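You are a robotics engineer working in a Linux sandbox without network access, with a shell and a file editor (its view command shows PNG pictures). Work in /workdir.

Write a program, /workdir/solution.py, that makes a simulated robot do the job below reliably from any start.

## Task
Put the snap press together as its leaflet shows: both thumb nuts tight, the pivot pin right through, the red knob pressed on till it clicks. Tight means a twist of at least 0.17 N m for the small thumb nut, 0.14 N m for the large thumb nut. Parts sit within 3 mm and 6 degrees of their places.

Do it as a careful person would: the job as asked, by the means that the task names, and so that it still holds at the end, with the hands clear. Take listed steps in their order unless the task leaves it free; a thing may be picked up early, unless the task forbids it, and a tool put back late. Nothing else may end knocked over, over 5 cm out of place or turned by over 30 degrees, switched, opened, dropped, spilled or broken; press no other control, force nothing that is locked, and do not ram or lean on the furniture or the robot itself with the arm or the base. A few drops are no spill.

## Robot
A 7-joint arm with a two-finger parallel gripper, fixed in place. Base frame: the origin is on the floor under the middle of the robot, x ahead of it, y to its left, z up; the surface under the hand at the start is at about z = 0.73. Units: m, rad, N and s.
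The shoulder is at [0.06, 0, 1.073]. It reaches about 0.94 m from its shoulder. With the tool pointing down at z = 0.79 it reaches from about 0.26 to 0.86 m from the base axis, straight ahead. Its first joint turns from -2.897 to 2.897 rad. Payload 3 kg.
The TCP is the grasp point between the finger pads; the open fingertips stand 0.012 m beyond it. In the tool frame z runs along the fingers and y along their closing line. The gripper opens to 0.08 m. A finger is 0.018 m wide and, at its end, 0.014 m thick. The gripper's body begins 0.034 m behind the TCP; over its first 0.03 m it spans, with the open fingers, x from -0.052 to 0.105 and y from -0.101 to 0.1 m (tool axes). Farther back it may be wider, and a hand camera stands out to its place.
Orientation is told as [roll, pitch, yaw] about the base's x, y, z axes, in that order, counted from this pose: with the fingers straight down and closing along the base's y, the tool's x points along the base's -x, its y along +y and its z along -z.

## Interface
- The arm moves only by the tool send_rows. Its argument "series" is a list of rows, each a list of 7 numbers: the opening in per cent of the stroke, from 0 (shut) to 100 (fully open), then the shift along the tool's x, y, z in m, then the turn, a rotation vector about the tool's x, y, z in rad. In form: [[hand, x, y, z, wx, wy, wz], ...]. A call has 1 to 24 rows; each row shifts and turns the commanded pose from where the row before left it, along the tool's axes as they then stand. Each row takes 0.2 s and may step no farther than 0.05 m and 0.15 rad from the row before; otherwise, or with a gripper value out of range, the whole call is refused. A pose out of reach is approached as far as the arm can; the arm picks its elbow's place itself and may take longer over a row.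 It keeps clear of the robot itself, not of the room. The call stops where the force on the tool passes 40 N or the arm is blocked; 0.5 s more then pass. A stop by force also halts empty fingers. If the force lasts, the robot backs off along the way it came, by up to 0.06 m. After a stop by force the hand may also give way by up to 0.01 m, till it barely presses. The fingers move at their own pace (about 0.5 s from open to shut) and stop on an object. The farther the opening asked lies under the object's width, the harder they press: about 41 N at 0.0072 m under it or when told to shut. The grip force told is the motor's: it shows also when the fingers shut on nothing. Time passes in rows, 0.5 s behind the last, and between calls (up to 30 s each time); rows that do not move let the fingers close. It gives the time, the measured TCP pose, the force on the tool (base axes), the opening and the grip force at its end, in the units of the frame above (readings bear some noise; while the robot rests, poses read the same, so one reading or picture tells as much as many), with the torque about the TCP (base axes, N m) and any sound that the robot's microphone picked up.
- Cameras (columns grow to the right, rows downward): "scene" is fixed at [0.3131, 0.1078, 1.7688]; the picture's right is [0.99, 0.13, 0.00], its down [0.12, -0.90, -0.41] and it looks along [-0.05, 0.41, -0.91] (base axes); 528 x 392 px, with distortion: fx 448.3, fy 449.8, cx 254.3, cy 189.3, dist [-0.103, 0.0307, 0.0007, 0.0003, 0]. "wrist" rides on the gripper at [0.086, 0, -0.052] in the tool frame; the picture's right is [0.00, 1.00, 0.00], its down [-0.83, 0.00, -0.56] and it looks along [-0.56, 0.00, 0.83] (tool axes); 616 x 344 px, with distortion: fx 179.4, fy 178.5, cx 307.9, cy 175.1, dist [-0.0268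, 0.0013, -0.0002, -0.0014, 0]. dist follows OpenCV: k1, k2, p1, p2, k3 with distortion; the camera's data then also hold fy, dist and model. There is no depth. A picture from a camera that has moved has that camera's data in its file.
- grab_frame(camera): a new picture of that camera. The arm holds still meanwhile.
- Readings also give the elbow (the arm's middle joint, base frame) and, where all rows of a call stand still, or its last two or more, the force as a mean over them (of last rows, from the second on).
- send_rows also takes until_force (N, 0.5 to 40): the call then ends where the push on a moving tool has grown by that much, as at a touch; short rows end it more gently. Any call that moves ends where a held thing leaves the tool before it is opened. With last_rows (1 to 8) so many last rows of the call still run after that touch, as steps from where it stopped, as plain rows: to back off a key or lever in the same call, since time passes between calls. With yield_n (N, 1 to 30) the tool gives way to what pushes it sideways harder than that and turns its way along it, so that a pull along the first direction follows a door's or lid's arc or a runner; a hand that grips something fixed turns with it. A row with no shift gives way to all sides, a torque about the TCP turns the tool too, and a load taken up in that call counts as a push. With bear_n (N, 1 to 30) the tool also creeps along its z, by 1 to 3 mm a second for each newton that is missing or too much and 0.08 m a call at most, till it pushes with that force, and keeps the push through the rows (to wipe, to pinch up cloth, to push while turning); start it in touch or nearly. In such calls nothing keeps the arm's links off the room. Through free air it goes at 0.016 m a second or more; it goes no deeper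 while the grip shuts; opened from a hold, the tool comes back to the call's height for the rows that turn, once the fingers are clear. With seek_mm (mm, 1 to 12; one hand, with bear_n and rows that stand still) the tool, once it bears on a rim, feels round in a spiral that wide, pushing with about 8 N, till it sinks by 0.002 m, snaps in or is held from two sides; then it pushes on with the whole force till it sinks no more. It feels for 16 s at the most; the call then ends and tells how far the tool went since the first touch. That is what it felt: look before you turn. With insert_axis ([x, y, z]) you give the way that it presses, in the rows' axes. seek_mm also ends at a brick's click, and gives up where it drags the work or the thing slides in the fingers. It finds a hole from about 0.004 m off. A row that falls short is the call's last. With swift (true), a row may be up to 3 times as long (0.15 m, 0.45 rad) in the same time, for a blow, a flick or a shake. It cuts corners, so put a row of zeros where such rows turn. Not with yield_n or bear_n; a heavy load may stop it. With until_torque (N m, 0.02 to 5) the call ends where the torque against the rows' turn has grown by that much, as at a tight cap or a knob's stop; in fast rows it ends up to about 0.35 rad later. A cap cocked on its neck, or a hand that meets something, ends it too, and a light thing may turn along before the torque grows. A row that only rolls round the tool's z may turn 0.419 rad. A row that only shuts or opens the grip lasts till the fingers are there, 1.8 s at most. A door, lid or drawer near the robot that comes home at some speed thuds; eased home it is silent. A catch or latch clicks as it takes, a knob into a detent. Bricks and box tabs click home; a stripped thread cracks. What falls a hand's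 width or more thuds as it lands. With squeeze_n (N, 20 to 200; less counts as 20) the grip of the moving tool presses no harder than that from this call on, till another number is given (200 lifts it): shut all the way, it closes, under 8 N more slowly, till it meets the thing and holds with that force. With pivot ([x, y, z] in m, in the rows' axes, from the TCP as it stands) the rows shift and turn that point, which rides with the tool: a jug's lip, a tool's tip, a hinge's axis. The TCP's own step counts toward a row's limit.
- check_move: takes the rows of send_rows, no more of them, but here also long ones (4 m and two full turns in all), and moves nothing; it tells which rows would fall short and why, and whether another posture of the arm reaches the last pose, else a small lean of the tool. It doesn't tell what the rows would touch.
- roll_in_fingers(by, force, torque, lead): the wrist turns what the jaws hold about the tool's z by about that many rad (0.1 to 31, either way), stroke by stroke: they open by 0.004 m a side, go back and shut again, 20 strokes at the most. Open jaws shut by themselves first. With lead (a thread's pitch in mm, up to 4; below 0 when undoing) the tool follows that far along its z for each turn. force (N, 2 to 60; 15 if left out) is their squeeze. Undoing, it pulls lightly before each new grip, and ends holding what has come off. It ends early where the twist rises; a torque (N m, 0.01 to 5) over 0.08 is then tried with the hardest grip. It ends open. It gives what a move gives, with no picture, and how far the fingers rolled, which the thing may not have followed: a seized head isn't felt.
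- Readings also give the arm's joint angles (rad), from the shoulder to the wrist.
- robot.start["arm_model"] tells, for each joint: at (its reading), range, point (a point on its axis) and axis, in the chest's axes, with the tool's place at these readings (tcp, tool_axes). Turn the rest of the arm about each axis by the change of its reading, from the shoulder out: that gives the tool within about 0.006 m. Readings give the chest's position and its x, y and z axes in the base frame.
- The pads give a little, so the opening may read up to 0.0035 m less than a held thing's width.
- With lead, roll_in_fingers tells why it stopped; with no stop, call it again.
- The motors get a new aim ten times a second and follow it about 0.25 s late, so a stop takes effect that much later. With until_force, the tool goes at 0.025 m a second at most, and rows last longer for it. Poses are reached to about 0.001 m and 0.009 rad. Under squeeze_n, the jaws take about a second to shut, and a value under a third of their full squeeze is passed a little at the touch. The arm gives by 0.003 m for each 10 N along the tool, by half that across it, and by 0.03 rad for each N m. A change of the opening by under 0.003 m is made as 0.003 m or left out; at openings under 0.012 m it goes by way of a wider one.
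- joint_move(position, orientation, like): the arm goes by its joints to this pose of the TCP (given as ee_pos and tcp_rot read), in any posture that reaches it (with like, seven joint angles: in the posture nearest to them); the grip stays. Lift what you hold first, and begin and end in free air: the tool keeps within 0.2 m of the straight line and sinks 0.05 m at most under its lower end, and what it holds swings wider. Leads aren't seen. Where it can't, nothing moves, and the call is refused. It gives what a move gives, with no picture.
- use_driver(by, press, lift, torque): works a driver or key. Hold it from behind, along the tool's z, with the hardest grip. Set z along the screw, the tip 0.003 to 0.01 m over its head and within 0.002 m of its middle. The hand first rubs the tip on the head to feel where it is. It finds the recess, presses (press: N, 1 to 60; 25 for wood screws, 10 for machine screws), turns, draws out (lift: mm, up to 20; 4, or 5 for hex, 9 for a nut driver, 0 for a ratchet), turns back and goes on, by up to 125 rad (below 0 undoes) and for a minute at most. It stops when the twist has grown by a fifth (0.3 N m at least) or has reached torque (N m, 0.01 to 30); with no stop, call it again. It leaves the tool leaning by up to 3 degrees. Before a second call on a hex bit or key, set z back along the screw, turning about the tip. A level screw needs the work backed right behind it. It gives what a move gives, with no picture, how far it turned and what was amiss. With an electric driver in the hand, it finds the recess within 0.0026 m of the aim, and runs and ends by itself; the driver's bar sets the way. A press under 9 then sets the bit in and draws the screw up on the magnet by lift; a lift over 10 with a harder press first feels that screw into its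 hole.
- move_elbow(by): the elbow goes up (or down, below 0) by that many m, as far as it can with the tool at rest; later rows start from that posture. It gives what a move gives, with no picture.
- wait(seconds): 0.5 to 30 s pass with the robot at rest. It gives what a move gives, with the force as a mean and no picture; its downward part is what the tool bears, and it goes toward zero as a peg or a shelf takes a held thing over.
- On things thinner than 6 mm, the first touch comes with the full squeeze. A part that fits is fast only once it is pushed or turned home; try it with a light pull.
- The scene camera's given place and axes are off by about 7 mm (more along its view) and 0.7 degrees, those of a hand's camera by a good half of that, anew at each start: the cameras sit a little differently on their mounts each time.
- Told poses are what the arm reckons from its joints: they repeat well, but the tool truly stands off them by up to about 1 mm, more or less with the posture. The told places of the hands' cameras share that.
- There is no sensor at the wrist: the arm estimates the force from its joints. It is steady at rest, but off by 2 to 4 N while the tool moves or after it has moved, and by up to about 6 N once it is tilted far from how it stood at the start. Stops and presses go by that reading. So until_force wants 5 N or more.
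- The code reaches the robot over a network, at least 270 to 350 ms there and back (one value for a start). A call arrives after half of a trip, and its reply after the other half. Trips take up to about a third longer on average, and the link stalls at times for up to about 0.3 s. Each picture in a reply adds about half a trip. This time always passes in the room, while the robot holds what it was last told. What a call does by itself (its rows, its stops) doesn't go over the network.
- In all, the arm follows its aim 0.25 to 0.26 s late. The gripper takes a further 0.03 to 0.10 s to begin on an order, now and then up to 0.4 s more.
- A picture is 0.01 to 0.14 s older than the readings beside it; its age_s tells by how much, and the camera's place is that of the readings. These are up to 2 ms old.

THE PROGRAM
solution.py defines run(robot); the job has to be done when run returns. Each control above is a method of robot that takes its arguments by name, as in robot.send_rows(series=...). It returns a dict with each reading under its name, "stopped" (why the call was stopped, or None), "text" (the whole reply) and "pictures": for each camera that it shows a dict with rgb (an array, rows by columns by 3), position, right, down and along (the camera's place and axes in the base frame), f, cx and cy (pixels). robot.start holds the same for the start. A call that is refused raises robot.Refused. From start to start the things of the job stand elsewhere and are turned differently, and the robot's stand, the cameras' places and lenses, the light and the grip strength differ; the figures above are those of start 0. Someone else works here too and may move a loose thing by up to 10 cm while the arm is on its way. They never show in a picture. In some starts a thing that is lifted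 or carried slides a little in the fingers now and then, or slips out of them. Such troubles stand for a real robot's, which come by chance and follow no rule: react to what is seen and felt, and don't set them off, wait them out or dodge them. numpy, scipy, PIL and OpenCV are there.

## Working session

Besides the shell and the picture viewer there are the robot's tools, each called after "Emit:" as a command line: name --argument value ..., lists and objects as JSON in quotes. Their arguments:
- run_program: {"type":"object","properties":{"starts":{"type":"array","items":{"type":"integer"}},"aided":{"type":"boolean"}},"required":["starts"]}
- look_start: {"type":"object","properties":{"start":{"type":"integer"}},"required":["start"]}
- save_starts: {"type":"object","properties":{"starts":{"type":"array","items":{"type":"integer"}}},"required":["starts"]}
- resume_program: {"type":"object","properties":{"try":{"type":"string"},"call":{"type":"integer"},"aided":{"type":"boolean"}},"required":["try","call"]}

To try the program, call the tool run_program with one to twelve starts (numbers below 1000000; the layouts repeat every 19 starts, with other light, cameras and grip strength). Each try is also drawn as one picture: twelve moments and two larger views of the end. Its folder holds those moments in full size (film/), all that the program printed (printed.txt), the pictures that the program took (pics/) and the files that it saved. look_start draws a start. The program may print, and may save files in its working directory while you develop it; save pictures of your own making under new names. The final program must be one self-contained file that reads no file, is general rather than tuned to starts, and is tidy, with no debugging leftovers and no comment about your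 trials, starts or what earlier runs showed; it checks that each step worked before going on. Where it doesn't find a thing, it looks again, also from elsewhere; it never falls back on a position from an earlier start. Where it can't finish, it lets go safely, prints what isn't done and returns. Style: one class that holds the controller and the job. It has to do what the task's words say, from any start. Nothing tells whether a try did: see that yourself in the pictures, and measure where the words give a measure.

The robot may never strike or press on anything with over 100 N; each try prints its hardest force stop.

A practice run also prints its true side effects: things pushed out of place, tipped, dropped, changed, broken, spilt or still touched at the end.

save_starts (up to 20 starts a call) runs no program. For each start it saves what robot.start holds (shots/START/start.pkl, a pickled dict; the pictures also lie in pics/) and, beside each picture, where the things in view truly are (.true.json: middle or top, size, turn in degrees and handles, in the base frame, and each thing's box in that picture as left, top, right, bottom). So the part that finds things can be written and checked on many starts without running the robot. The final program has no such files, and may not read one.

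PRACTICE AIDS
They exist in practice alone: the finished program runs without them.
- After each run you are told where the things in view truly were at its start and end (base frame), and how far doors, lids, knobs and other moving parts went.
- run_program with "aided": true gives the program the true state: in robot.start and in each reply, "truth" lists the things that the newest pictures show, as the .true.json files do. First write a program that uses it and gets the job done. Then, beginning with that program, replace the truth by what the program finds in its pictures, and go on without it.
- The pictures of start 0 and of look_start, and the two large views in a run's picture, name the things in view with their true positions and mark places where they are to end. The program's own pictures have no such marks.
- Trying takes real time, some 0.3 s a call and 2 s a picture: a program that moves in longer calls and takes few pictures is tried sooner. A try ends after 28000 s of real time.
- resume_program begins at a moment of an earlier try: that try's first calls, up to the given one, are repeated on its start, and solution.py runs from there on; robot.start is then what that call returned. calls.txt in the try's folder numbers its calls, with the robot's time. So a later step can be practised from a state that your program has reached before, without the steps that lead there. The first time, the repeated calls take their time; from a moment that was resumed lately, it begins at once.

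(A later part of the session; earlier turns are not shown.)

```bash
cd /workdir && sed -n 520,660p src/e_job.py; cat src/d_plan.py
```

```text
            if not self.check_ends(part):
                raise RuntimeError(f'the {part.name} is upside down')
        self.fitted.append(part.name)

    def push_through(self, pin):
        """Pushes the pin on with the shut fingers till its head is felt to meet the fork."""
        seat = self.seat_of(pin)
        home = tool_pose(apply(seat, BEHIND_PIN) + 0.004 * UP, turn_of(self.place_of(BASE))[2] + np.pi / 2)
        self.opening = 0
        self.travel(shifted(home, -0.016 * seat[:3, 2]))
        left = self.advance(home, 0.001, 10, 0.004)
        self.nudge(-0.008 * seat[:3, 2])
        self.nudge(0.035 * UP)
        if abs(left) > 0.002:
            raise RuntimeError(f'the {pin.name} is not right through')
        self.fastened.append(pin.name)

    def rolled(self, by, rate):
        count = int(abs(by) / rate) + 1
        return [self.command @ flat(0, 0, 0, by * (i + 1) / count) for i in range(count)]

    def reach_round(self, nut, height, gap, error):
        """Brings the open fingers round the nut, their tips so high over its seat; gives how far they can roll."""
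        self.opening = nut.widths[0] + gap
        place = apply(self.seat_of(nut), (height + FINGERTIP) * UP)
        start, sweep = widest_stroke(place, self.opening, self.room(self.obstacles(nut)))
        self.travel(shifted(start, error + 0.012 * UP))
        self.advance(shifted(start, error), 0.003, 7)
        return sweep

    def run_down(self, nut, height, angle, error):
        """Turns the nut by the angle in quick strokes with a light grip."""
        sweep = self.reach_round(nut, height, GAP, error)
        forth = [self.command] + self.rolled(sweep, 0.4)
        poses = forth + forth[-1:] * 2 + forth[::-1] + forth[:1] * 2
        openings = [nut.widths[0] - 0.004] * (len(forth) + 2) + [self.opening] * (len(forth) + 2)
        count = int(angle / sweep) + 1
        self.follow(poses * count, openings * count)

    def resists(self, sweep, torque, strokes):
        """Makes slow strokes with the full grip, so many at the most; tells whether the torque stopped two of them."""
        start, opening, stops = self.command, self.opening, 0
        for _ in range(strokes):
            self.set_fingers(0)
            stopped = self.follow(self.rolled(min(sweep, 0.7), 0.04), until_torque=torque)
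            stops += 'torque' in (stopped or '')
            self.set_fingers(opening)
            self.glide(start)
            if stops == 2:
                return True
        return False

    def wrench(self, nut, error):
        """Draws a nut that is snug well over the tight twist, or as far as the pads hold; tells whether it did."""
        sweep = self.reach_round(nut, NUT_HEIGHT / 2, GAP / 2, error)
        return self.resists(sweep, SNUG, 6) and (self.resists(sweep, TIGHT, 6) or self.resists(sweep, SNUG, 5))

    def tighten(self, nut):
        for _ in range(10):
            proud, error = self.inspect(nut)
            feed = np.clip(proud + 0.0005, 0.0005, 0.002)
            self.run_down(nut, NUT_HEIGHT + max(proud - feed, 0) - 0.0036, 2 * np.pi * feed / nut.pitch, error)
            tight = proud < feed and self.wrench(nut, error)
            self.nudge(0.035 * UP)
            if tight and self.inspect(nut)[0] < 0.001:
                self.fastened.append(nut.name)
                return
        raise RuntimeError(f'the {nut.name} does not get tight')

    # ------------------------------------------------------------ the whole job

    def undone(self):
        """The (method, part) steps that are still to do, in the leaflet's order."""
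        steps = []
        for part in LEAFLET_ORDER:
            if part.name not in self.fitted:
                steps.append((self.fit, part))
            if (part.pitch or part is PIN) and part.name not in self.fastened:
                steps.append((self.tighten if part.pitch else self.push_through, part))
        return steps

    def work(self):
        if BASE.name not in self.things:
            self.survey()
        while missing := [part for part in SEARCH_ORDER if part.name not in self.things]:
            self.find(missing[0])
        for part in self.loose():
            self.make_room(part)
        for step, part in self.undone():
            step(part)

    def recover(self):
        """Frees the hand after a setback, and checks that the part fitted last has not been knocked off."""
        if self.held:
            self.set_down(self.origin)
        else:
            self.set_fingers(max(self.width, 0.02) + GAP if self.opening < self.width else self.opening)
            self.nudge(0.05 * UP)
        for part in (SPRING, LEVER):
            if self.fitted[-1] == part.name:
                self.look_from(tool_pose(apply(self.seat_of(part), part.middle) + 0.05 * UP, turn_of(self.place_of(BASE))[2] + np.pi / 2))
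                self.inspect(part)

    def withdraw(self):
        """Lets go of anything held, low down, and takes the hand clear of the press."""
        if self.held:
            with suppress(RuntimeError):
                self.advance(shifted(self.command, -0.3 * UP), 0.004, 6)
        if self.held:
            self.let_go()
        self.nudge(UP * max(self.ground + 0.3 - self.command[2, 3], 0.001))

    def build(self):
        for attempt in range(SETBACKS):
            try:
                if attempt:
                    self.recover()
                self.work()
                break
            except (RuntimeError, self.robot.Refused) as setback:
                print(f'Setback: {setback}')
                self.shunned.append(self.tool)
        self.withdraw()
        undone = [f'{step.__name__} the {part.name}'.replace('_', ' ') for step, part in self.undone()]
        print(f'Not done: {", ".join(undone)}.' if undone else 'The press is put together.')


def run(robot):
    PressBuilder(robot).build()


# ---------------------------------------------------------------- planning

GAP = 0.010
STROKE = 0.08
OUT_OF_REACH = 50.0
MARGINS = 0.002, 0.004, 0.008, 0.014
FINGER_POINTS = np.vstack([thinned(FINGER.skin, 0.005), *FINGER.corners])
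BODY_POINTS = np.vstack([thinned(PALM.skin, 0.009), *PALM.corners, thinned(WRIST.skin[WRIST.skin[:, 2] > -0.07], 0.008),
                         thinned(WRIST.skin, 0.025)])
HAND_POINTS = np.float32(np.vstack([FINGER_POINTS, FINGER_POINTS * [1, -1, 1], BODY_POINTS]))
HAND_SIDES = np.float32(np.repeat([0.5, -0.5, 0], [len(FINGER_POINTS)] * 2 + [len(BODY_POINTS)]))
HAND_CORNERS = HAND_POINTS[ConvexHull(HAND_POINTS).vertices]
BOWL = 0.06 * np.vstack([[-UP]] + [circle(np.sin(angle), -np.cos(angle), corners=corners)
                                   for angle, corners in ((0.45, 7), (0.9, 12), (1.4, 15))])
SPINS = np.array([flat(0, 0, 0, angle) for angle in np.radians(np.arange(0, 360, 15))])


def hand_shapes(tool, opening):
    return [(PALM, tool)] + [(FINGER, tool @ flat(0, 0, 0, side) @ flat(0, opening / 2, 0)) for side in (0, np.pi)]


def posture(tools):
    """With the elbow up: the wrist's centre, the forearm's direction and the way from the wrist to the tool's axis."""
    fingers = tools[..., :3, 2]
    flange = tools[..., :3, 3] - 0.207 * fingers - SHOULDER
    forearm = unit(flange * [1, 1, 0]) - UP / 2
    for _ in range(3):
        offset = unit(forearm - dot(forearm, fingers)[..., None] * fingers)
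        wrist = flange - 0.088 * offset
        stretch = length(wrist)[..., None]
        dip = np.arccos(np.minimum((stretch ** 2 + 0.0476) / (0.7856 * stretch), 1)) + 0.21
        forearm = unit(wrist) * np.cos(dip) + unit(np.cross(wrist, np.cross(wrist, UP))) * np.sin(dip)
    return wrist + SHOULDER, forearm, offset


def wrist_roll(tools):
    """How far the last joint is from the middle of its range, counted like a heading."""
    offset, camera_side = posture(tools)[2], tools[..., :3, 0]
    return wrapped(np.arctan2(dot(np.cross(offset, camera_side), tools[..., :3, 2]), -dot(offset, camera_side)) - np.pi / 4)


def strain(tools):
    """A cost that grows as the arm nears the end of its reach or of its wrist's ranges."""
    wrist, forearm, _ = posture(tools)
    stretch, roll = length(wrist - SHOULDER), abs(wrist_roll(tools))
    bend = np.arccos(np.clip(dot(forearm, tools[..., :3, 2]), -1, 1))
    backward = dot(np.cross(unit(np.cross(wrist - SHOULDER, UP)), forearm), tools[..., :3, 2])
    nearness = np.array([(stretch - 0.685) / 0.032, (0.3 - stretch) / 0.07, (roll - 2.3) / 0.42, (0.55 - bend) / 0.35,
                         (backward + 0.1) / 0.3])
    return (np.maximum(nearness, 0) ** 2 + OUT_OF_REACH * (nearness > 1)).sum(0) + 0.01 * roll


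def tool_angles(tool):
    """The tool's lean (a level rotation vector) and its heading, counted on through the wrist's range."""
    axis = np.cross(tool[:3, 2], UP)
    lean = unit(axis) * np.arctan2(length(axis), -tool[2, 2])
    level = pose(turn=-lean)[:3, :3] @ tool[:3, :3] @ FINGERS_DOWN
    about = np.arctan2(tool[1, 3], tool[0, 3]) + np.pi / 4 + wrist_roll(tool)
    return lean, about + wrapped(np.arctan2(level[1, 0], level[0, 0]) - about)


def between(start, end, step, turn=0.14):
    """The tool's poses on the way, so far apart at the most; the heading keeps within the wrist's range."""
    (lean, heading), (last_lean, last_heading) = tool_angles(start), tool_angles(end)
    shift = end[:3, 3] - start[:3, 3]
    count = 1 + int(max(length(shift) / step, (abs(last_heading - heading) + length(last_lean - lean)) / turn))
    return [tool_pose(start[:3, 3] + share * shift, heading + share * (last_heading - heading),
                      lean + share * (last_lean - lean)) for share in np.arange(1, count + 1) / count]


def arm_clouds(tools, openings):
    """Points all over the hand and under the wrist and the forearm, for each of these poses and openings."""
    tools = np.float32(tools)
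    spread = HAND_SIDES[:, None] * (np.float32(openings)[..., None] * tools[:, :3, 1])[:, None]
    hand = HAND_POINTS @ tools[:, :3, :3].transpose(0, 2, 1) + tools[:, None, :3, 3] + spread
    wrist, forearm, offset = posture(tools)
    hinge = np.cross(offset, tools[:, :3, 2])
    centres = [wrist + 0.05 * offset, wrist + 0.06 * hinge, wrist - 0.06 * hinge] + [wrist - by * forearm for by in (0, 0.08, 0.16)]
    return np.hstack([hand] + [np.float32(centre[:, None] + BOWL) for centre in centres])


def make_relief(points, ground, margins):
    """For each sideways margin, a map of the heights of the points on the ground."""
    cell = margins[0] / 2
    rim = round(margins[-1] / cell) + 2
    low = points[:, :2].min(0) - rim * cell
    cells = np.round((points[:, :2] - low) / cell).astype(int)
    maps = [np.full(cells.max(0) + rim + 1, ground, np.float32)]
    np.maximum.at(maps[0], tuple(cells.T), np.float32(points[:, 2]))
    for more in np.diff([0, *margins]):
        maps.append(cv2.dilate(maps[-1], cv2.getStructuringElement(cv2.MORPH_ELLIPSE, (2 * round(more / cell) + 1,) * 2)))
    return SimpleNamespace(low=np.float32(low - cell / 2), cell=cell, ground=ground, maps=maps[1:])


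def headroom(clouds, relief):
    """For each of the relief's margins, how far each cloud of points stands over it."""
    size = relief.maps[0].shape
    rows, columns = (((clouds[..., i] - relief.low[i]) / relief.cell).astype(np.int32).clip(0, size[i] - 1) for i in (0, 1))
    index = rows * size[1] + columns
    return np.array([(clouds[..., 2] - heights.take(index)).min(1) for heights in relief.maps])


def station(part, frame, room):
    """For each hold of the part at this pose, the best pose of the tool, coming from above, and its cost.

    The room has a relief, walls and shunned poses. Only poses that may be the best are tested against it.
    """
    tools = (frame @ (SPINS if part.round else SPINS[:1]))[None] @ part.holds[:, None]
    lean = np.arccos(np.clip(-tools[..., 2, 2], -1, 1))
    costs = (lean / 0.5) ** 2 + (tools[..., 2, 1] / 0.2) ** 2 + OUT_OF_REACH * (lean > 1.15)
    for other in room.shunned:
        costs += 2 * np.exp(-((tools - other)[..., :3, :] ** 2).sum(-2) @ [2, 2, 2, 400])
    likely = tools[costs < 8]
    grounded = (likely[:, 2, :3] @ HAND_CORNERS.T).min(1) + likely[:, 2, 3] < room.ground
    costs[costs < 8] += strain(likely) + OUT_OF_REACH * grounded
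    costs[costs >= 8] = OUT_OF_REACH
    untested, own = costs < 8, make_relief(apply(frame, part.skin), room.ground, MARGINS[:1])
    while True:
        best = np.arange(len(costs)), costs.argmin(1)
        batch = tuple(index[untested[best]][:100] for index in best)
        if not len(batch[0]):
            return SimpleNamespace(frame=frame, tools=tools[best], costs=costs[best])
        clouds = arm_clouds(tools[batch], part.widths[batch[0]] + GAP)
        rooms = headroom(clouds, room)
        walled = (clouds[:, ::3] @ room.walls[:3] + room.walls[3]).min((1, 2)) < 0.03
        blocked = walled | (np.minimum(rooms[0], headroom(clouds, own)[0]) < 0.0007)
        costs[batch] += OUT_OF_REACH * blocked + [0.8, 0.4, 0.15] @ np.clip(1 - rooms[1:] / 0.003, 0, 1)
        untested[batch] = False


def carry(part, start, end, tips=1):
    """The best way to take the part from one station to another in one hold; it may arrive at so many of the TIPS."""
    costs = part.costs + start.costs + end.costs[part.tipped[:tips]] + (TIPS[:tips, None] / 0.13) ** 2
    tip, best = np.unravel_index(costs.argmin(), costs.shape)
    hold = invert(start.frame) @ start.tools[best]
    return SimpleNamespace(cost=costs[tip, best], hold=hold, width=part.widths[best],
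                           goal=end.tools[part.tipped[tip, best]] @ invert(hold))


def best_stop(part, start, stops, onward, tips=len(TIPS)):
    """The best way to one of the stations on the bench, given what the way on from each of them costs."""
    routes = [carry(part, start, stop, tips) for stop in stops]
    for route, more in zip(routes, onward):
        route.cost += more
    return min(routes, key=lambda route: route.cost)


def roughly_held(part, frame):
    """The part with holds all round its bulk, as it lies; it may turn as the fingers shut in these."""
    skin, holds = apply(frame, part.skin[::1 + len(part.skin) // 2000]), []
    for heading, pitch in product(np.radians(np.arange(0, 360, 15)), np.radians([-40, -30, -20, -10, 0, 15, 30])):
        tool = tool_pose(skin.mean(0), heading) @ pose(turn=(0, pitch, 0))
        points = apply(invert(tool), skin)
        for aside, (depth, past_middle) in product(np.linspace(-0.45, 0.45, 7) * part.radius, ((0.012, 0.003), (0.02, 0.007))):
            slab = points[abs(points[:, 0] - aside) < 0.009]
            if len(slab) > 20:
                tip = min(slab[:, 2].min() + depth, slab[:, 2].mean() + past_middle)
                across = slab[slab[:, 2] < tip, 1]
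                hold = invert(frame) @ tool @ flat(aside, (across.min() + across.max()) / 2, tip - FINGERTIP)
                offset = length(apply(frame @ hold, [0, 0, 0])[:2] - skin.mean(0)[:2])
                holds.append((hold, np.ptp(across), 60 * (np.ptp(across) + offset - past_middle)))
    rough = with_holds(part, [hold for hold in holds if hold[1] < STROKE - GAP])
    rough.round = False
    return rough


def peered_at(part):
    """The round part with poses of the open hand, as holds, from which the camera sees its top; near ones cost less."""
    top = part.skin[:, 2].max()
    return with_holds(part, [(tool_pose((0.086 - 0.6 * away, 0, top + 0.8 * away - 0.052), 0), STROKE - GAP, 60 * away)
                             for away in np.arange(0.06, 0.2, 0.01)])


def rolling_over(part, frame):
    """The poses of a part as it rolls about its lower edge, from its side till it would drop onto its foot."""
    side = np.sign(frame[2, 1])
    edge = frame @ flat(0, -side * part.skin[:, 1].max(), 0)
    return [edge @ pose(turn=(-side * angle, 0, 0)) @ invert(edge) @ frame for angle in np.linspace(0, 1.26, 19)]


def rolling(part, frame, room):
    """The best way to roll a long part onto its foot, if it lies on its side at this pose."""
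    if part.name not in ROLLED or abs(frame[2, 1]) < 0.995:
        return SimpleNamespace(cost=OUT_OF_REACH)
    part = ROLLED[part.name]
    return carry(part, *(station(part, stage, room) for stage in rolling_over(part, frame)[::18]))


def widest_stroke(place, opening, room):
    """The pose at this place from which the hand can roll farthest clockwise, and how far."""
    step = 0.02
    tools = np.array([tool_pose(place, heading) for heading in np.arctan2(place[1], place[0]) + np.arange(3.2, -1.7, -step)])
    free = headroom(arm_clouds(tools, opening), room)[0] > 0.0005
    runs = np.cumsum(free) - np.maximum.accumulate(np.cumsum(free) * ~free)
    steps = min(runs.max() - 1, 140)
    return tools[runs.argmax() - (runs.max() + steps) // 2], steps * step
```

```bash
cd /workdir && cat src/a_geo.py src/b_parts.py
```

```text
"""Puts the snap press together as its leaflet shows.

Lengths are in m, except in the drawings of the parts, which are in mm. A pose is a 4 x 4 matrix.
The press frame has its origin on the bench under the ring seat, x along the lever, y toward the
hem guide and z up.
"""
from contextlib import suppress
from itertools import islice, product
from operator import itemgetter
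from types import SimpleNamespace

import cv2
import numpy as np
from scipy.ndimage import gaussian_filter, map_coordinates, maximum_filter
from scipy.spatial import ConvexHull, cKDTree
from scipy.spatial.transform import Rotation

MM = 1e-3
UP = np.array([0.0, 0.0, 1.0])
FINGERS_DOWN = np.diag([-1.0, 1.0, -1.0])
SHOULDER = np.array([0.06, 0.0, 1.073])


# ---------------------------------------------------------------- poses

def pose(place=(0, 0, 0), turn=(0, 0, 0)):
    """A pose from a place and a rotation vector or matrix."""
    out = np.eye(4)
    out[:3, :3] = turn if np.ndim(turn) == 2 else Rotation.from_rotvec(turn).as_matrix()
    out[:3, 3] = place
    return out


def flat(x, y, z, yaw=0.0):
    return pose((x, y, z), (0, 0, yaw))


def invert(frame):
    return pose(-frame[:3, :3].T @ frame[:3, 3], frame[:3, :3].T)


def apply(frame, points):
    return np.asarray(points) @ frame[:3, :3].T + frame[:3, 3]


def shifted(frame, by):
    return pose(frame[:3, 3] + by, frame[:3, :3])


def turn_of(frame):
    return Rotation.from_matrix(frame[:3, :3]).as_rotvec()


def length(vector):
    return np.linalg.norm(vector, axis=-1)


def dot(a, b):
    return (a * b).sum(-1)


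def unit(vector):
    return vector / (length(vector)[..., None] + 1e-12)


def wrapped(angle):
    return (angle + np.pi) % (2 * np.pi) - np.pi


def tool_pose(place, heading, lean=(0, 0, 0)):
    return pose(place, lean) @ flat(0, 0, 0, heading) @ pose(turn=FINGERS_DOWN)


# ---------------------------------------------------------------- shapes, drawn in mm

def box(xs, ys, zs):
    return np.array([(x, y, z) for x in xs for y in ys for z in zs], float)


def rounded_box(xs, ys, zs, radius):
    corners = box(xs, ys, zs)
    outward = np.sign(corners - corners.mean(0))
    bulges = unit(box((0, 1), (0, 1), (0, 1))[1:])
    return np.vstack([corners + outward * radius * (bulge - 1) for bulge in bulges])


def circle(radius, z, at=(0, 0), corners=24):
    angles = np.arange(corners) * 2 * np.pi / corners
    return np.c_[at[0] + radius * np.cos(angles), at[1] + radius * np.sin(angles), np.full(corners, z)]


def lathe(*profile, at=(0, 0)):
    """A round solid from (radius, z) pairs."""
    return np.vstack([circle(radius, z, at) for radius, z in profile])


def rectangle(xs, ys, z):
    return box(xs, ys, [z])[[0, 1, 3, 2]]


def along_y(points):
    return points[:, [0, 2, 1]]


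def thinned(points, cell):
    return points[np.unique((points / cell).round() @ [1, 1e4, 1e8], return_index=True)[1]]


def make_shape(coats, solids, rims=(), grain=2.0):
    """Convex solids with their colours, and the rims (loop, normal) of holes and marks on their faces.

    The shape holds the solids' planes and corners, a skin of points, and samples of all edges:
    point, tangent, the normals of the two faces, whether it is sharp, its solid and its length.
    """
    planes, corners, edges, skin = [], [], [], []
    for owner, points in enumerate(solids):
        hull = ConvexHull(points)
        normals = hull.equations[:, :3]
        planes.append(np.unique(hull.equations.round(5), axis=0) * [1, 1, 1, MM])
        corners.append(points[hull.vertices] * MM)
        for i, triangle in enumerate(hull.simplices):
            a, b, c = points[triangle]
            steps = 1 + int(length(points[triangle] - [b, c, a]).max() / grain)
            u, v = np.array(np.tril_indices(steps + 1))[..., None] / steps
            skin.append(a + u * (b - a) + v * (c - b))
            for opposite, j in enumerate(hull.neighbors[i]):
                bend = normals[i] @ normals[j]
                if j > i and bend < 0.99999:
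                    edges.append((*points[np.delete(triangle, opposite)], normals[i], normals[j], bend < 0.6, owner))
    for loop, normal in rims:
        edges += [(a, b, normal, normal, True, -1) for a, b in zip(loop, np.roll(loop, 1, 0))]
    samples = []
    for a, b, left, right, sharp, owner in edges:
        count = max(1, round(length(b - a) / 2))
        samples += [[*(a + share * (b - a)) * MM, *unit(b - a), *left, *right, sharp, owner, length(b - a) * MM / count]
                    for share in (np.arange(count) + 0.5) / count]
    samples = np.array(samples)
    for owner, faces in enumerate(planes):
        outside = (samples[:, :3] @ faces[:, :3].T + faces[:, 3]).max(1) > 1e-4
        samples = samples[outside | np.isin(samples[:, 13], (owner, -1))]
    every = np.vstack(corners)
    return SimpleNamespace(
        coats=np.resize(coats.split(), len(solids)), planes=planes, corners=corners, edges=samples,
        skin=thinned(np.vstack(skin), grain) * MM, middle=(every.min(0) + every.max(0)) / 2,
        radius=length(np.ptp(every, axis=0)) / 2)


def outside_by(shape, points):
    """For each solid of the shape, about how far the points (shape's frame) lie outside it."""
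    return np.array([(points @ faces[:, :3].T + faces[:, 3]).max(-1) for faces in shape.planes])


def hidden(shape, frame, eye, points):
    """Which of the points the shape hides from the eye."""
    eye, points = apply(invert(frame), eye), apply(invert(frame), points)
    out = np.zeros(len(points), bool)
    for faces, corners in zip(shape.planes, shape.corners):
        middle = corners.mean(0)
        near = length(np.cross(unit(points - eye), middle - eye)) < length(corners - middle).max()
        start = faces[:, :3] @ eye + faces[:, 3] + 1e-4
        end = points[near] @ faces[:, :3].T + faces[:, 3] + 1e-4
        cut = start / np.where(start == end, 1e-12, start - end)
        enters, leaves = np.where(start > end, cut, 0).max(1), np.where(start < end, cut, 1).min(1)
        out[near] |= np.maximum(enters, 0) < np.minimum(leaves, 1)
    return out


def drum(radius, low, high, bevel=0.0, at=(0, 0)):
    return lathe((radius - bevel, low), (radius, low + bevel), (radius, high - bevel), (radius - bevel, high), at=at)


def both_faces(loop, low, high, turn=lambda points: points):
    """The rims of a hole that goes through from one height to another."""
    return [(turn(loop + [0, 0, z]), turn(UP[None] * side)[0]) for z, side in ((low, -1), (high, 1))]


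# ---------------------------------------------------------------- the hand, the press and its parts

def grip(xs, ys, zs, axis=1, cost=0.0):
    """The holds on a block that the pads close on along an axis: (tool's pose, width, cost) each."""
    block, holds = box(xs, ys, zs) * MM, []
    middle = block.mean(0)
    for side, pitch in product((1, -1), np.radians(np.arange(0, 360, 5))):
        closing = side * np.eye(3)[axis]
        fingers = Rotation.from_rotvec(closing * pitch).apply(np.eye(3)[axis - 1])
        front = ((block - middle) @ fingers).min()
        holds += [(pose(middle + fingers * (front + depth * MM - FINGERTIP), np.c_[np.cross(closing, fingers), closing, fingers]),
                   np.ptp(block[:, axis]), cost + shallow)
                  for depth, shallow in GRIP_DEPTHS if depth < 9.5 - front / MM]
    return holds


def round_grip(radius, low, high, cost=0.0):
    holds = grip((0, 0), (-radius, radius), (low, high), 1, cost)
    return holds[:len(holds) // 2]


def with_holds(part, holds):
    """The part with these holds; "tipped" lists for each of the TIPS the holds that are pitched by that much more."""
    tools, widths, costs = map(np.array, zip(*holds))
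    keys = [((tools @ pose(turn=(0, tip, 0)))[:, :3] * [1, 1, 1, 20]).reshape(len(tools), -1) for tip in TIPS]
    tipped = cKDTree(keys[0]).query(keys)[1]
    return SimpleNamespace(**{**vars(part), 'holds': tools, 'widths': widths, 'costs': costs, 'tipped': tipped})


def make_part(name, shape, downs=((0, 0, -1),), round=False, holds=(), on=None, seat=(0, 0, 0), turn=(0, 0, 0),
              entry=0, out=(0, 0, 1), slack=2, hover=0, pitch=0, play=(0.0007, 0.0007, 0.0003, 0.002, 0.002, 0.008), mark=None):
    """A shape with the directions, in its own frame, on which it can rest; a round one is so about z.

    It belongs at the seat in the frame of the part that it goes on. It may first touch at the entry,
    so far out along its own direction "out", and a light push brings it within the slack of its seat,
    while it hovers so much over that. A nut has a pitch. The play tells how it may shift and turn there.
    Ends that look alike differ by a mark: the radii between which one has a step, its contrast, and whether that is the top.
    """
    rests = [pose(turn=Rotation.align_vectors([-UP], [down])[0].as_matrix()) for down in downs]
    part = SimpleNamespace(
        name=name, rests=rests, round=round, on=on, seat=pose(np.array(seat) * MM, turn), play=play, out=np.array(out), mark=mark,
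        entry=entry * MM, slack=slack * MM, hover=hover * MM, pitch=pitch * MM, **vars(shape))
    return with_holds(part, holds) if holds else part


FINGERTIP = 0.012
TIPS = np.radians([0, 5, -5, 10, -10, 15, -15])
GRIP_DEPTHS = (4, 1.6), (6, 0.7), (9, 0.25), (12, 0.05), (15, 0.0)
FINGER = make_shape('any', [box((-9, 9), (0, 15), (-6, 12)),
                            np.vstack([box((-9, 9), (7, 15), [-5]), box((-11, 11), (10, 27), (-25, -40))])])
PALM = make_shape('any', [np.vstack([box((-24, 24), (-102, 102), [-33]), box((-34, 34), (-102, 102), (-46, -104))])], grain=4)
WRIST = make_shape('any', [np.vstack([lathe((12, -30), (23, -45), (23, -75), at=(86, 0)), box([30], (-22, 22), (-60, -104))]),
                           lathe((45, -54), (54, -56), (54, -104), (48, -170)), drum(68, -290, -165)], grain=6)

ROUND_RESTS = (0, 0, -1), (1, 0, 0), (0, 0, 1)
THREADED = 0.0002, 0.0002, 0.003, 0.002, 0.002, 0.002
FLAT_RESTS = (0, 0, -1), (0, 1, 0), (0, -1, 0)
BASE = make_part('base', make_shape(
    'blue blue blue steel steel steel steel blue blue',
    [rounded_box((-150, 50), (-50, 80), (-2, 14), 3), rounded_box((-140.3, -47.1), (-20, 20), (5, 80), 3),
     drum(23.7, 10, 18.4), box((-123.8, -63.3), (-20.2, -19), (38, 60.5)),
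     np.vstack([box((-126, -104), (-11, 11), (79, 104.7)), box((-123.2, -106.8), (-8.2, 8.2), [107.5])]),
     lathe((4, 95), (4, 123.3), (2, 125.3), at=(-115, 0)), lathe((3, 10), (3, 39.5), (1, 41.5), at=(0, 56)),
     box((-19.8, -16), (38, 75), (10, 17)), box((16, 19.8), (38, 75), (10, 17))],
    [(circle(19.1, 18.4), UP)], grain=2.5))
LEAFLET = make_part('leaflet', make_shape(
    'any', [np.vstack([box((-280, 147), (148, 341), [0]), box((-280, 147), [294], [262])])], grain=4))
STAND = make_part('pin stand', make_shape(
    'any', [box((-73, 19), (-17, 43), (0, 10)), drum(13.5, 0, 46, at=(-50, 13)), box((-14, 14), (-17, 0), (0, 19)),
            box((-12, 12), (7, 12), (0, 32)), box((-12, 12), (28, 34), (0, 32))]))

HOLDER = make_part(
    'die holder', make_shape('black', [drum(18, 0, 18)], [(circle(7.4, 18), UP)]),
    ROUND_RESTS, True, round_grip(18, 0, 18), BASE, (0, 0, 14), entry=5, mark=(3, 12, 0.35, True))
DIE = make_part(
    'lower die', make_shape('brass', [drum(7, 0, 22, 1)]),
    ROUND_RESTS, True, round_grip(7, 8, 21) + round_grip(7, 1, 14, 0.5), HOLDER, (0, 0, 8.4), entry=10, slack=3,
    mark=(1, 5.5, 0.115, True))
GUIDE = make_part(
    'hem guide', make_shape('orange', [box((-26, 26), (-25.7, -18.3), (0, 25.7)), box((-15, 15), (-20, 16), (0, 12))],
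                            both_faces(circle(3.5, 0), 0, 12)),
    [(0, 0, -1), (0, -1, 0), (0, 0.371, 0.929), (0.952, 0.305, 0), (-0.952, 0.305, 0)], False,
    grip((-15, 15), (-6, 10), (0, 12), 0) + grip((-26, 26), (-25.7, -18.3), (8, 25.7), 0, 0.9)
    + grip((-8, 8), (-25.7, -18.3), (12, 25.7), 1, 0.7) + grip((-15, 15), (0, 16), (0, 12), 2), BASE, (0, 56, 14), entry=28)
SMALL_NUT = make_part(
    'small thumb nut', make_shape('brass', [drum(12.4, 4, 18), drum(7, 0, 5)], both_faces(circle(3.2, 0), 0, 18)),
    ROUND_RESTS, True, round_grip(12.4, 4, 18), BASE, (0, 56, 26), entry=16, slack=9.5, pitch=1.0,
    play=THREADED, mark=(5, 10, 0.14, False))
HEAD = make_part(
    'press head', make_shape(
        'blue', [box((-140, 18.5), (-18, 18), (0, 28)), box((-76, -47), (-18, -7.6), (20, 88)),
                 box((-76, -47), (7.6, 18), (20, 88)), box((-76, -70.5), (-18, 18), (20, 82)),
                 box((-76, -55.7), (-18, 18), (20, 66))],
        both_faces(circle(6.25, 0), 0, 28) + both_faces(rectangle((-126.2, -103.8), (-11.2, 11.2), 0), 0, 28)
        + both_faces(circle(4.3, 0, (-60, 77)), -18, 18, along_y)),
    FLAT_RESTS, False, grip((-70, -52), (-18, 18), (70, 88)) + grip((-76, -47), (-9, 9), (70, 88), 0, 0.6)
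    + grip((-76, -47), (-18, 18), (40, 42), 0, 1.0),
    BASE, (0, 0, 80), entry=46, slack=4, play=(0.0002, 0.0005, 0.0001, 0.001, 0.001, 0.008))
LARGE_NUT = make_part(
    'large thumb nut', make_shape('green', [drum(16.8, 4, 18), drum(10, 0, 5)], both_faces(circle(4, 0), 0, 18)),
    ROUND_RESTS, True, round_grip(16.8, 4, 18), HEAD, (-115, 0, 28), entry=18, slack=10.5, pitch=1.5,
    play=THREADED, mark=(6, 13, 0.13, False))
SPRING = make_part(
    'return spring', make_shape('steel', [drum(9.3, 0, 25.8, 0.6)], both_faces(circle(7.4, 0), 0, 25.8)),
    ROUND_RESTS[:2], True, round_grip(9.3, 6, 25.8), HEAD, (0, 0, 28), entry=4, slack=12)
RAM = make_part(
    'press ram', make_shape('steel mirror', [drum(11, 72, 84), lathe((5, 0), (6, 1), (6, 74))]),
    [(0, 0, -1), (0.9975, 0, -0.07), (0, 0, 1)], True,
    round_grip(11, 72, 84) + round_grip(6, 44, 60, 0.5) + round_grip(6, 26, 42, 1.0), HEAD, (0, 0, -18), entry=72, slack=4)
LEVER = make_part(
    'press lever', make_shape(
        'black black steel',
        [np.vstack([along_y(drum(10, -7, 7, at=(0, 10))), box([75], (-7, 7), [0]), box([88], (-7, 7), (13, 20))]),
         box((80, 160), (-7, 7), (13, 20)), drum(4, 15, 30.5, at=(148, 0))],
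        both_faces(circle(4.25, 0, (0, 10)), -7, 7, along_y)),
    FLAT_RESTS, False, grip((50, 66), (-7, 7), (0, 20)) + grip((28, 44), (-7, 7), (0, 20), 1, 0.6)
    + grip((82, 98), (-7, 7), (13, 20), 1, 0.8) + grip((50, 66), (-7, 7), (0, 20), 2), HEAD, (-60, 0, 67), (0, 0.03, 0),
    entry=23, out=(1, 0, 0), slack=4, hover=4, play=(0.0007, 0.0015, 0.0015, 0.02, 0.02, 0.015))
PIN = make_part(
    'pivot pin', make_shape('brass steel', [drum(10, -17.5, 0, 1), lathe((3.7, -1), (3.7, 41), (1.5, 44))]),
    [(1, 0, 0), (0, 0, -1)], True, round_grip(10, -17.5, -7.5) + round_grip(3.7, 6, 20, 1.0), HEAD, (-60, -18, 77), (-np.pi / 2, 0, 0),
    entry=44, out=(0, 0, -1), slack=5)
KNOB = make_part(
    'palm knob', make_shape('red', [drum(12.7, 0, 16), lathe((16.8, 14.6), (16.8, 22.1), (15.8, 24.5), (13.6, 25.5))]),
    [*ROUND_RESTS, (0.963, 0, -0.27)], True, round_grip(16.8, 14.6, 22.1), LEVER, (148, 0, 20), entry=10.5, slack=6)

ROLLED = {HEAD.name: with_holds(HEAD, grip((-76, -47), (-9, 9), (70, 88), 0)),
          LEVER.name: with_holds(LEVER, grip((144, 152), (-4, 4), (32, 33), 0))}
LEAFLET_ORDER = HOLDER, DIE, GUIDE, SMALL_NUT, HEAD, LARGE_NUT, SPRING, RAM, LEVER, PIN, KNOB
SEARCH_ORDER = HEAD, GUIDE, LARGE_NUT, KNOB, LEVER, HOLDER, PIN, SMALL_NUT, DIE, RAM, SPRING
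```

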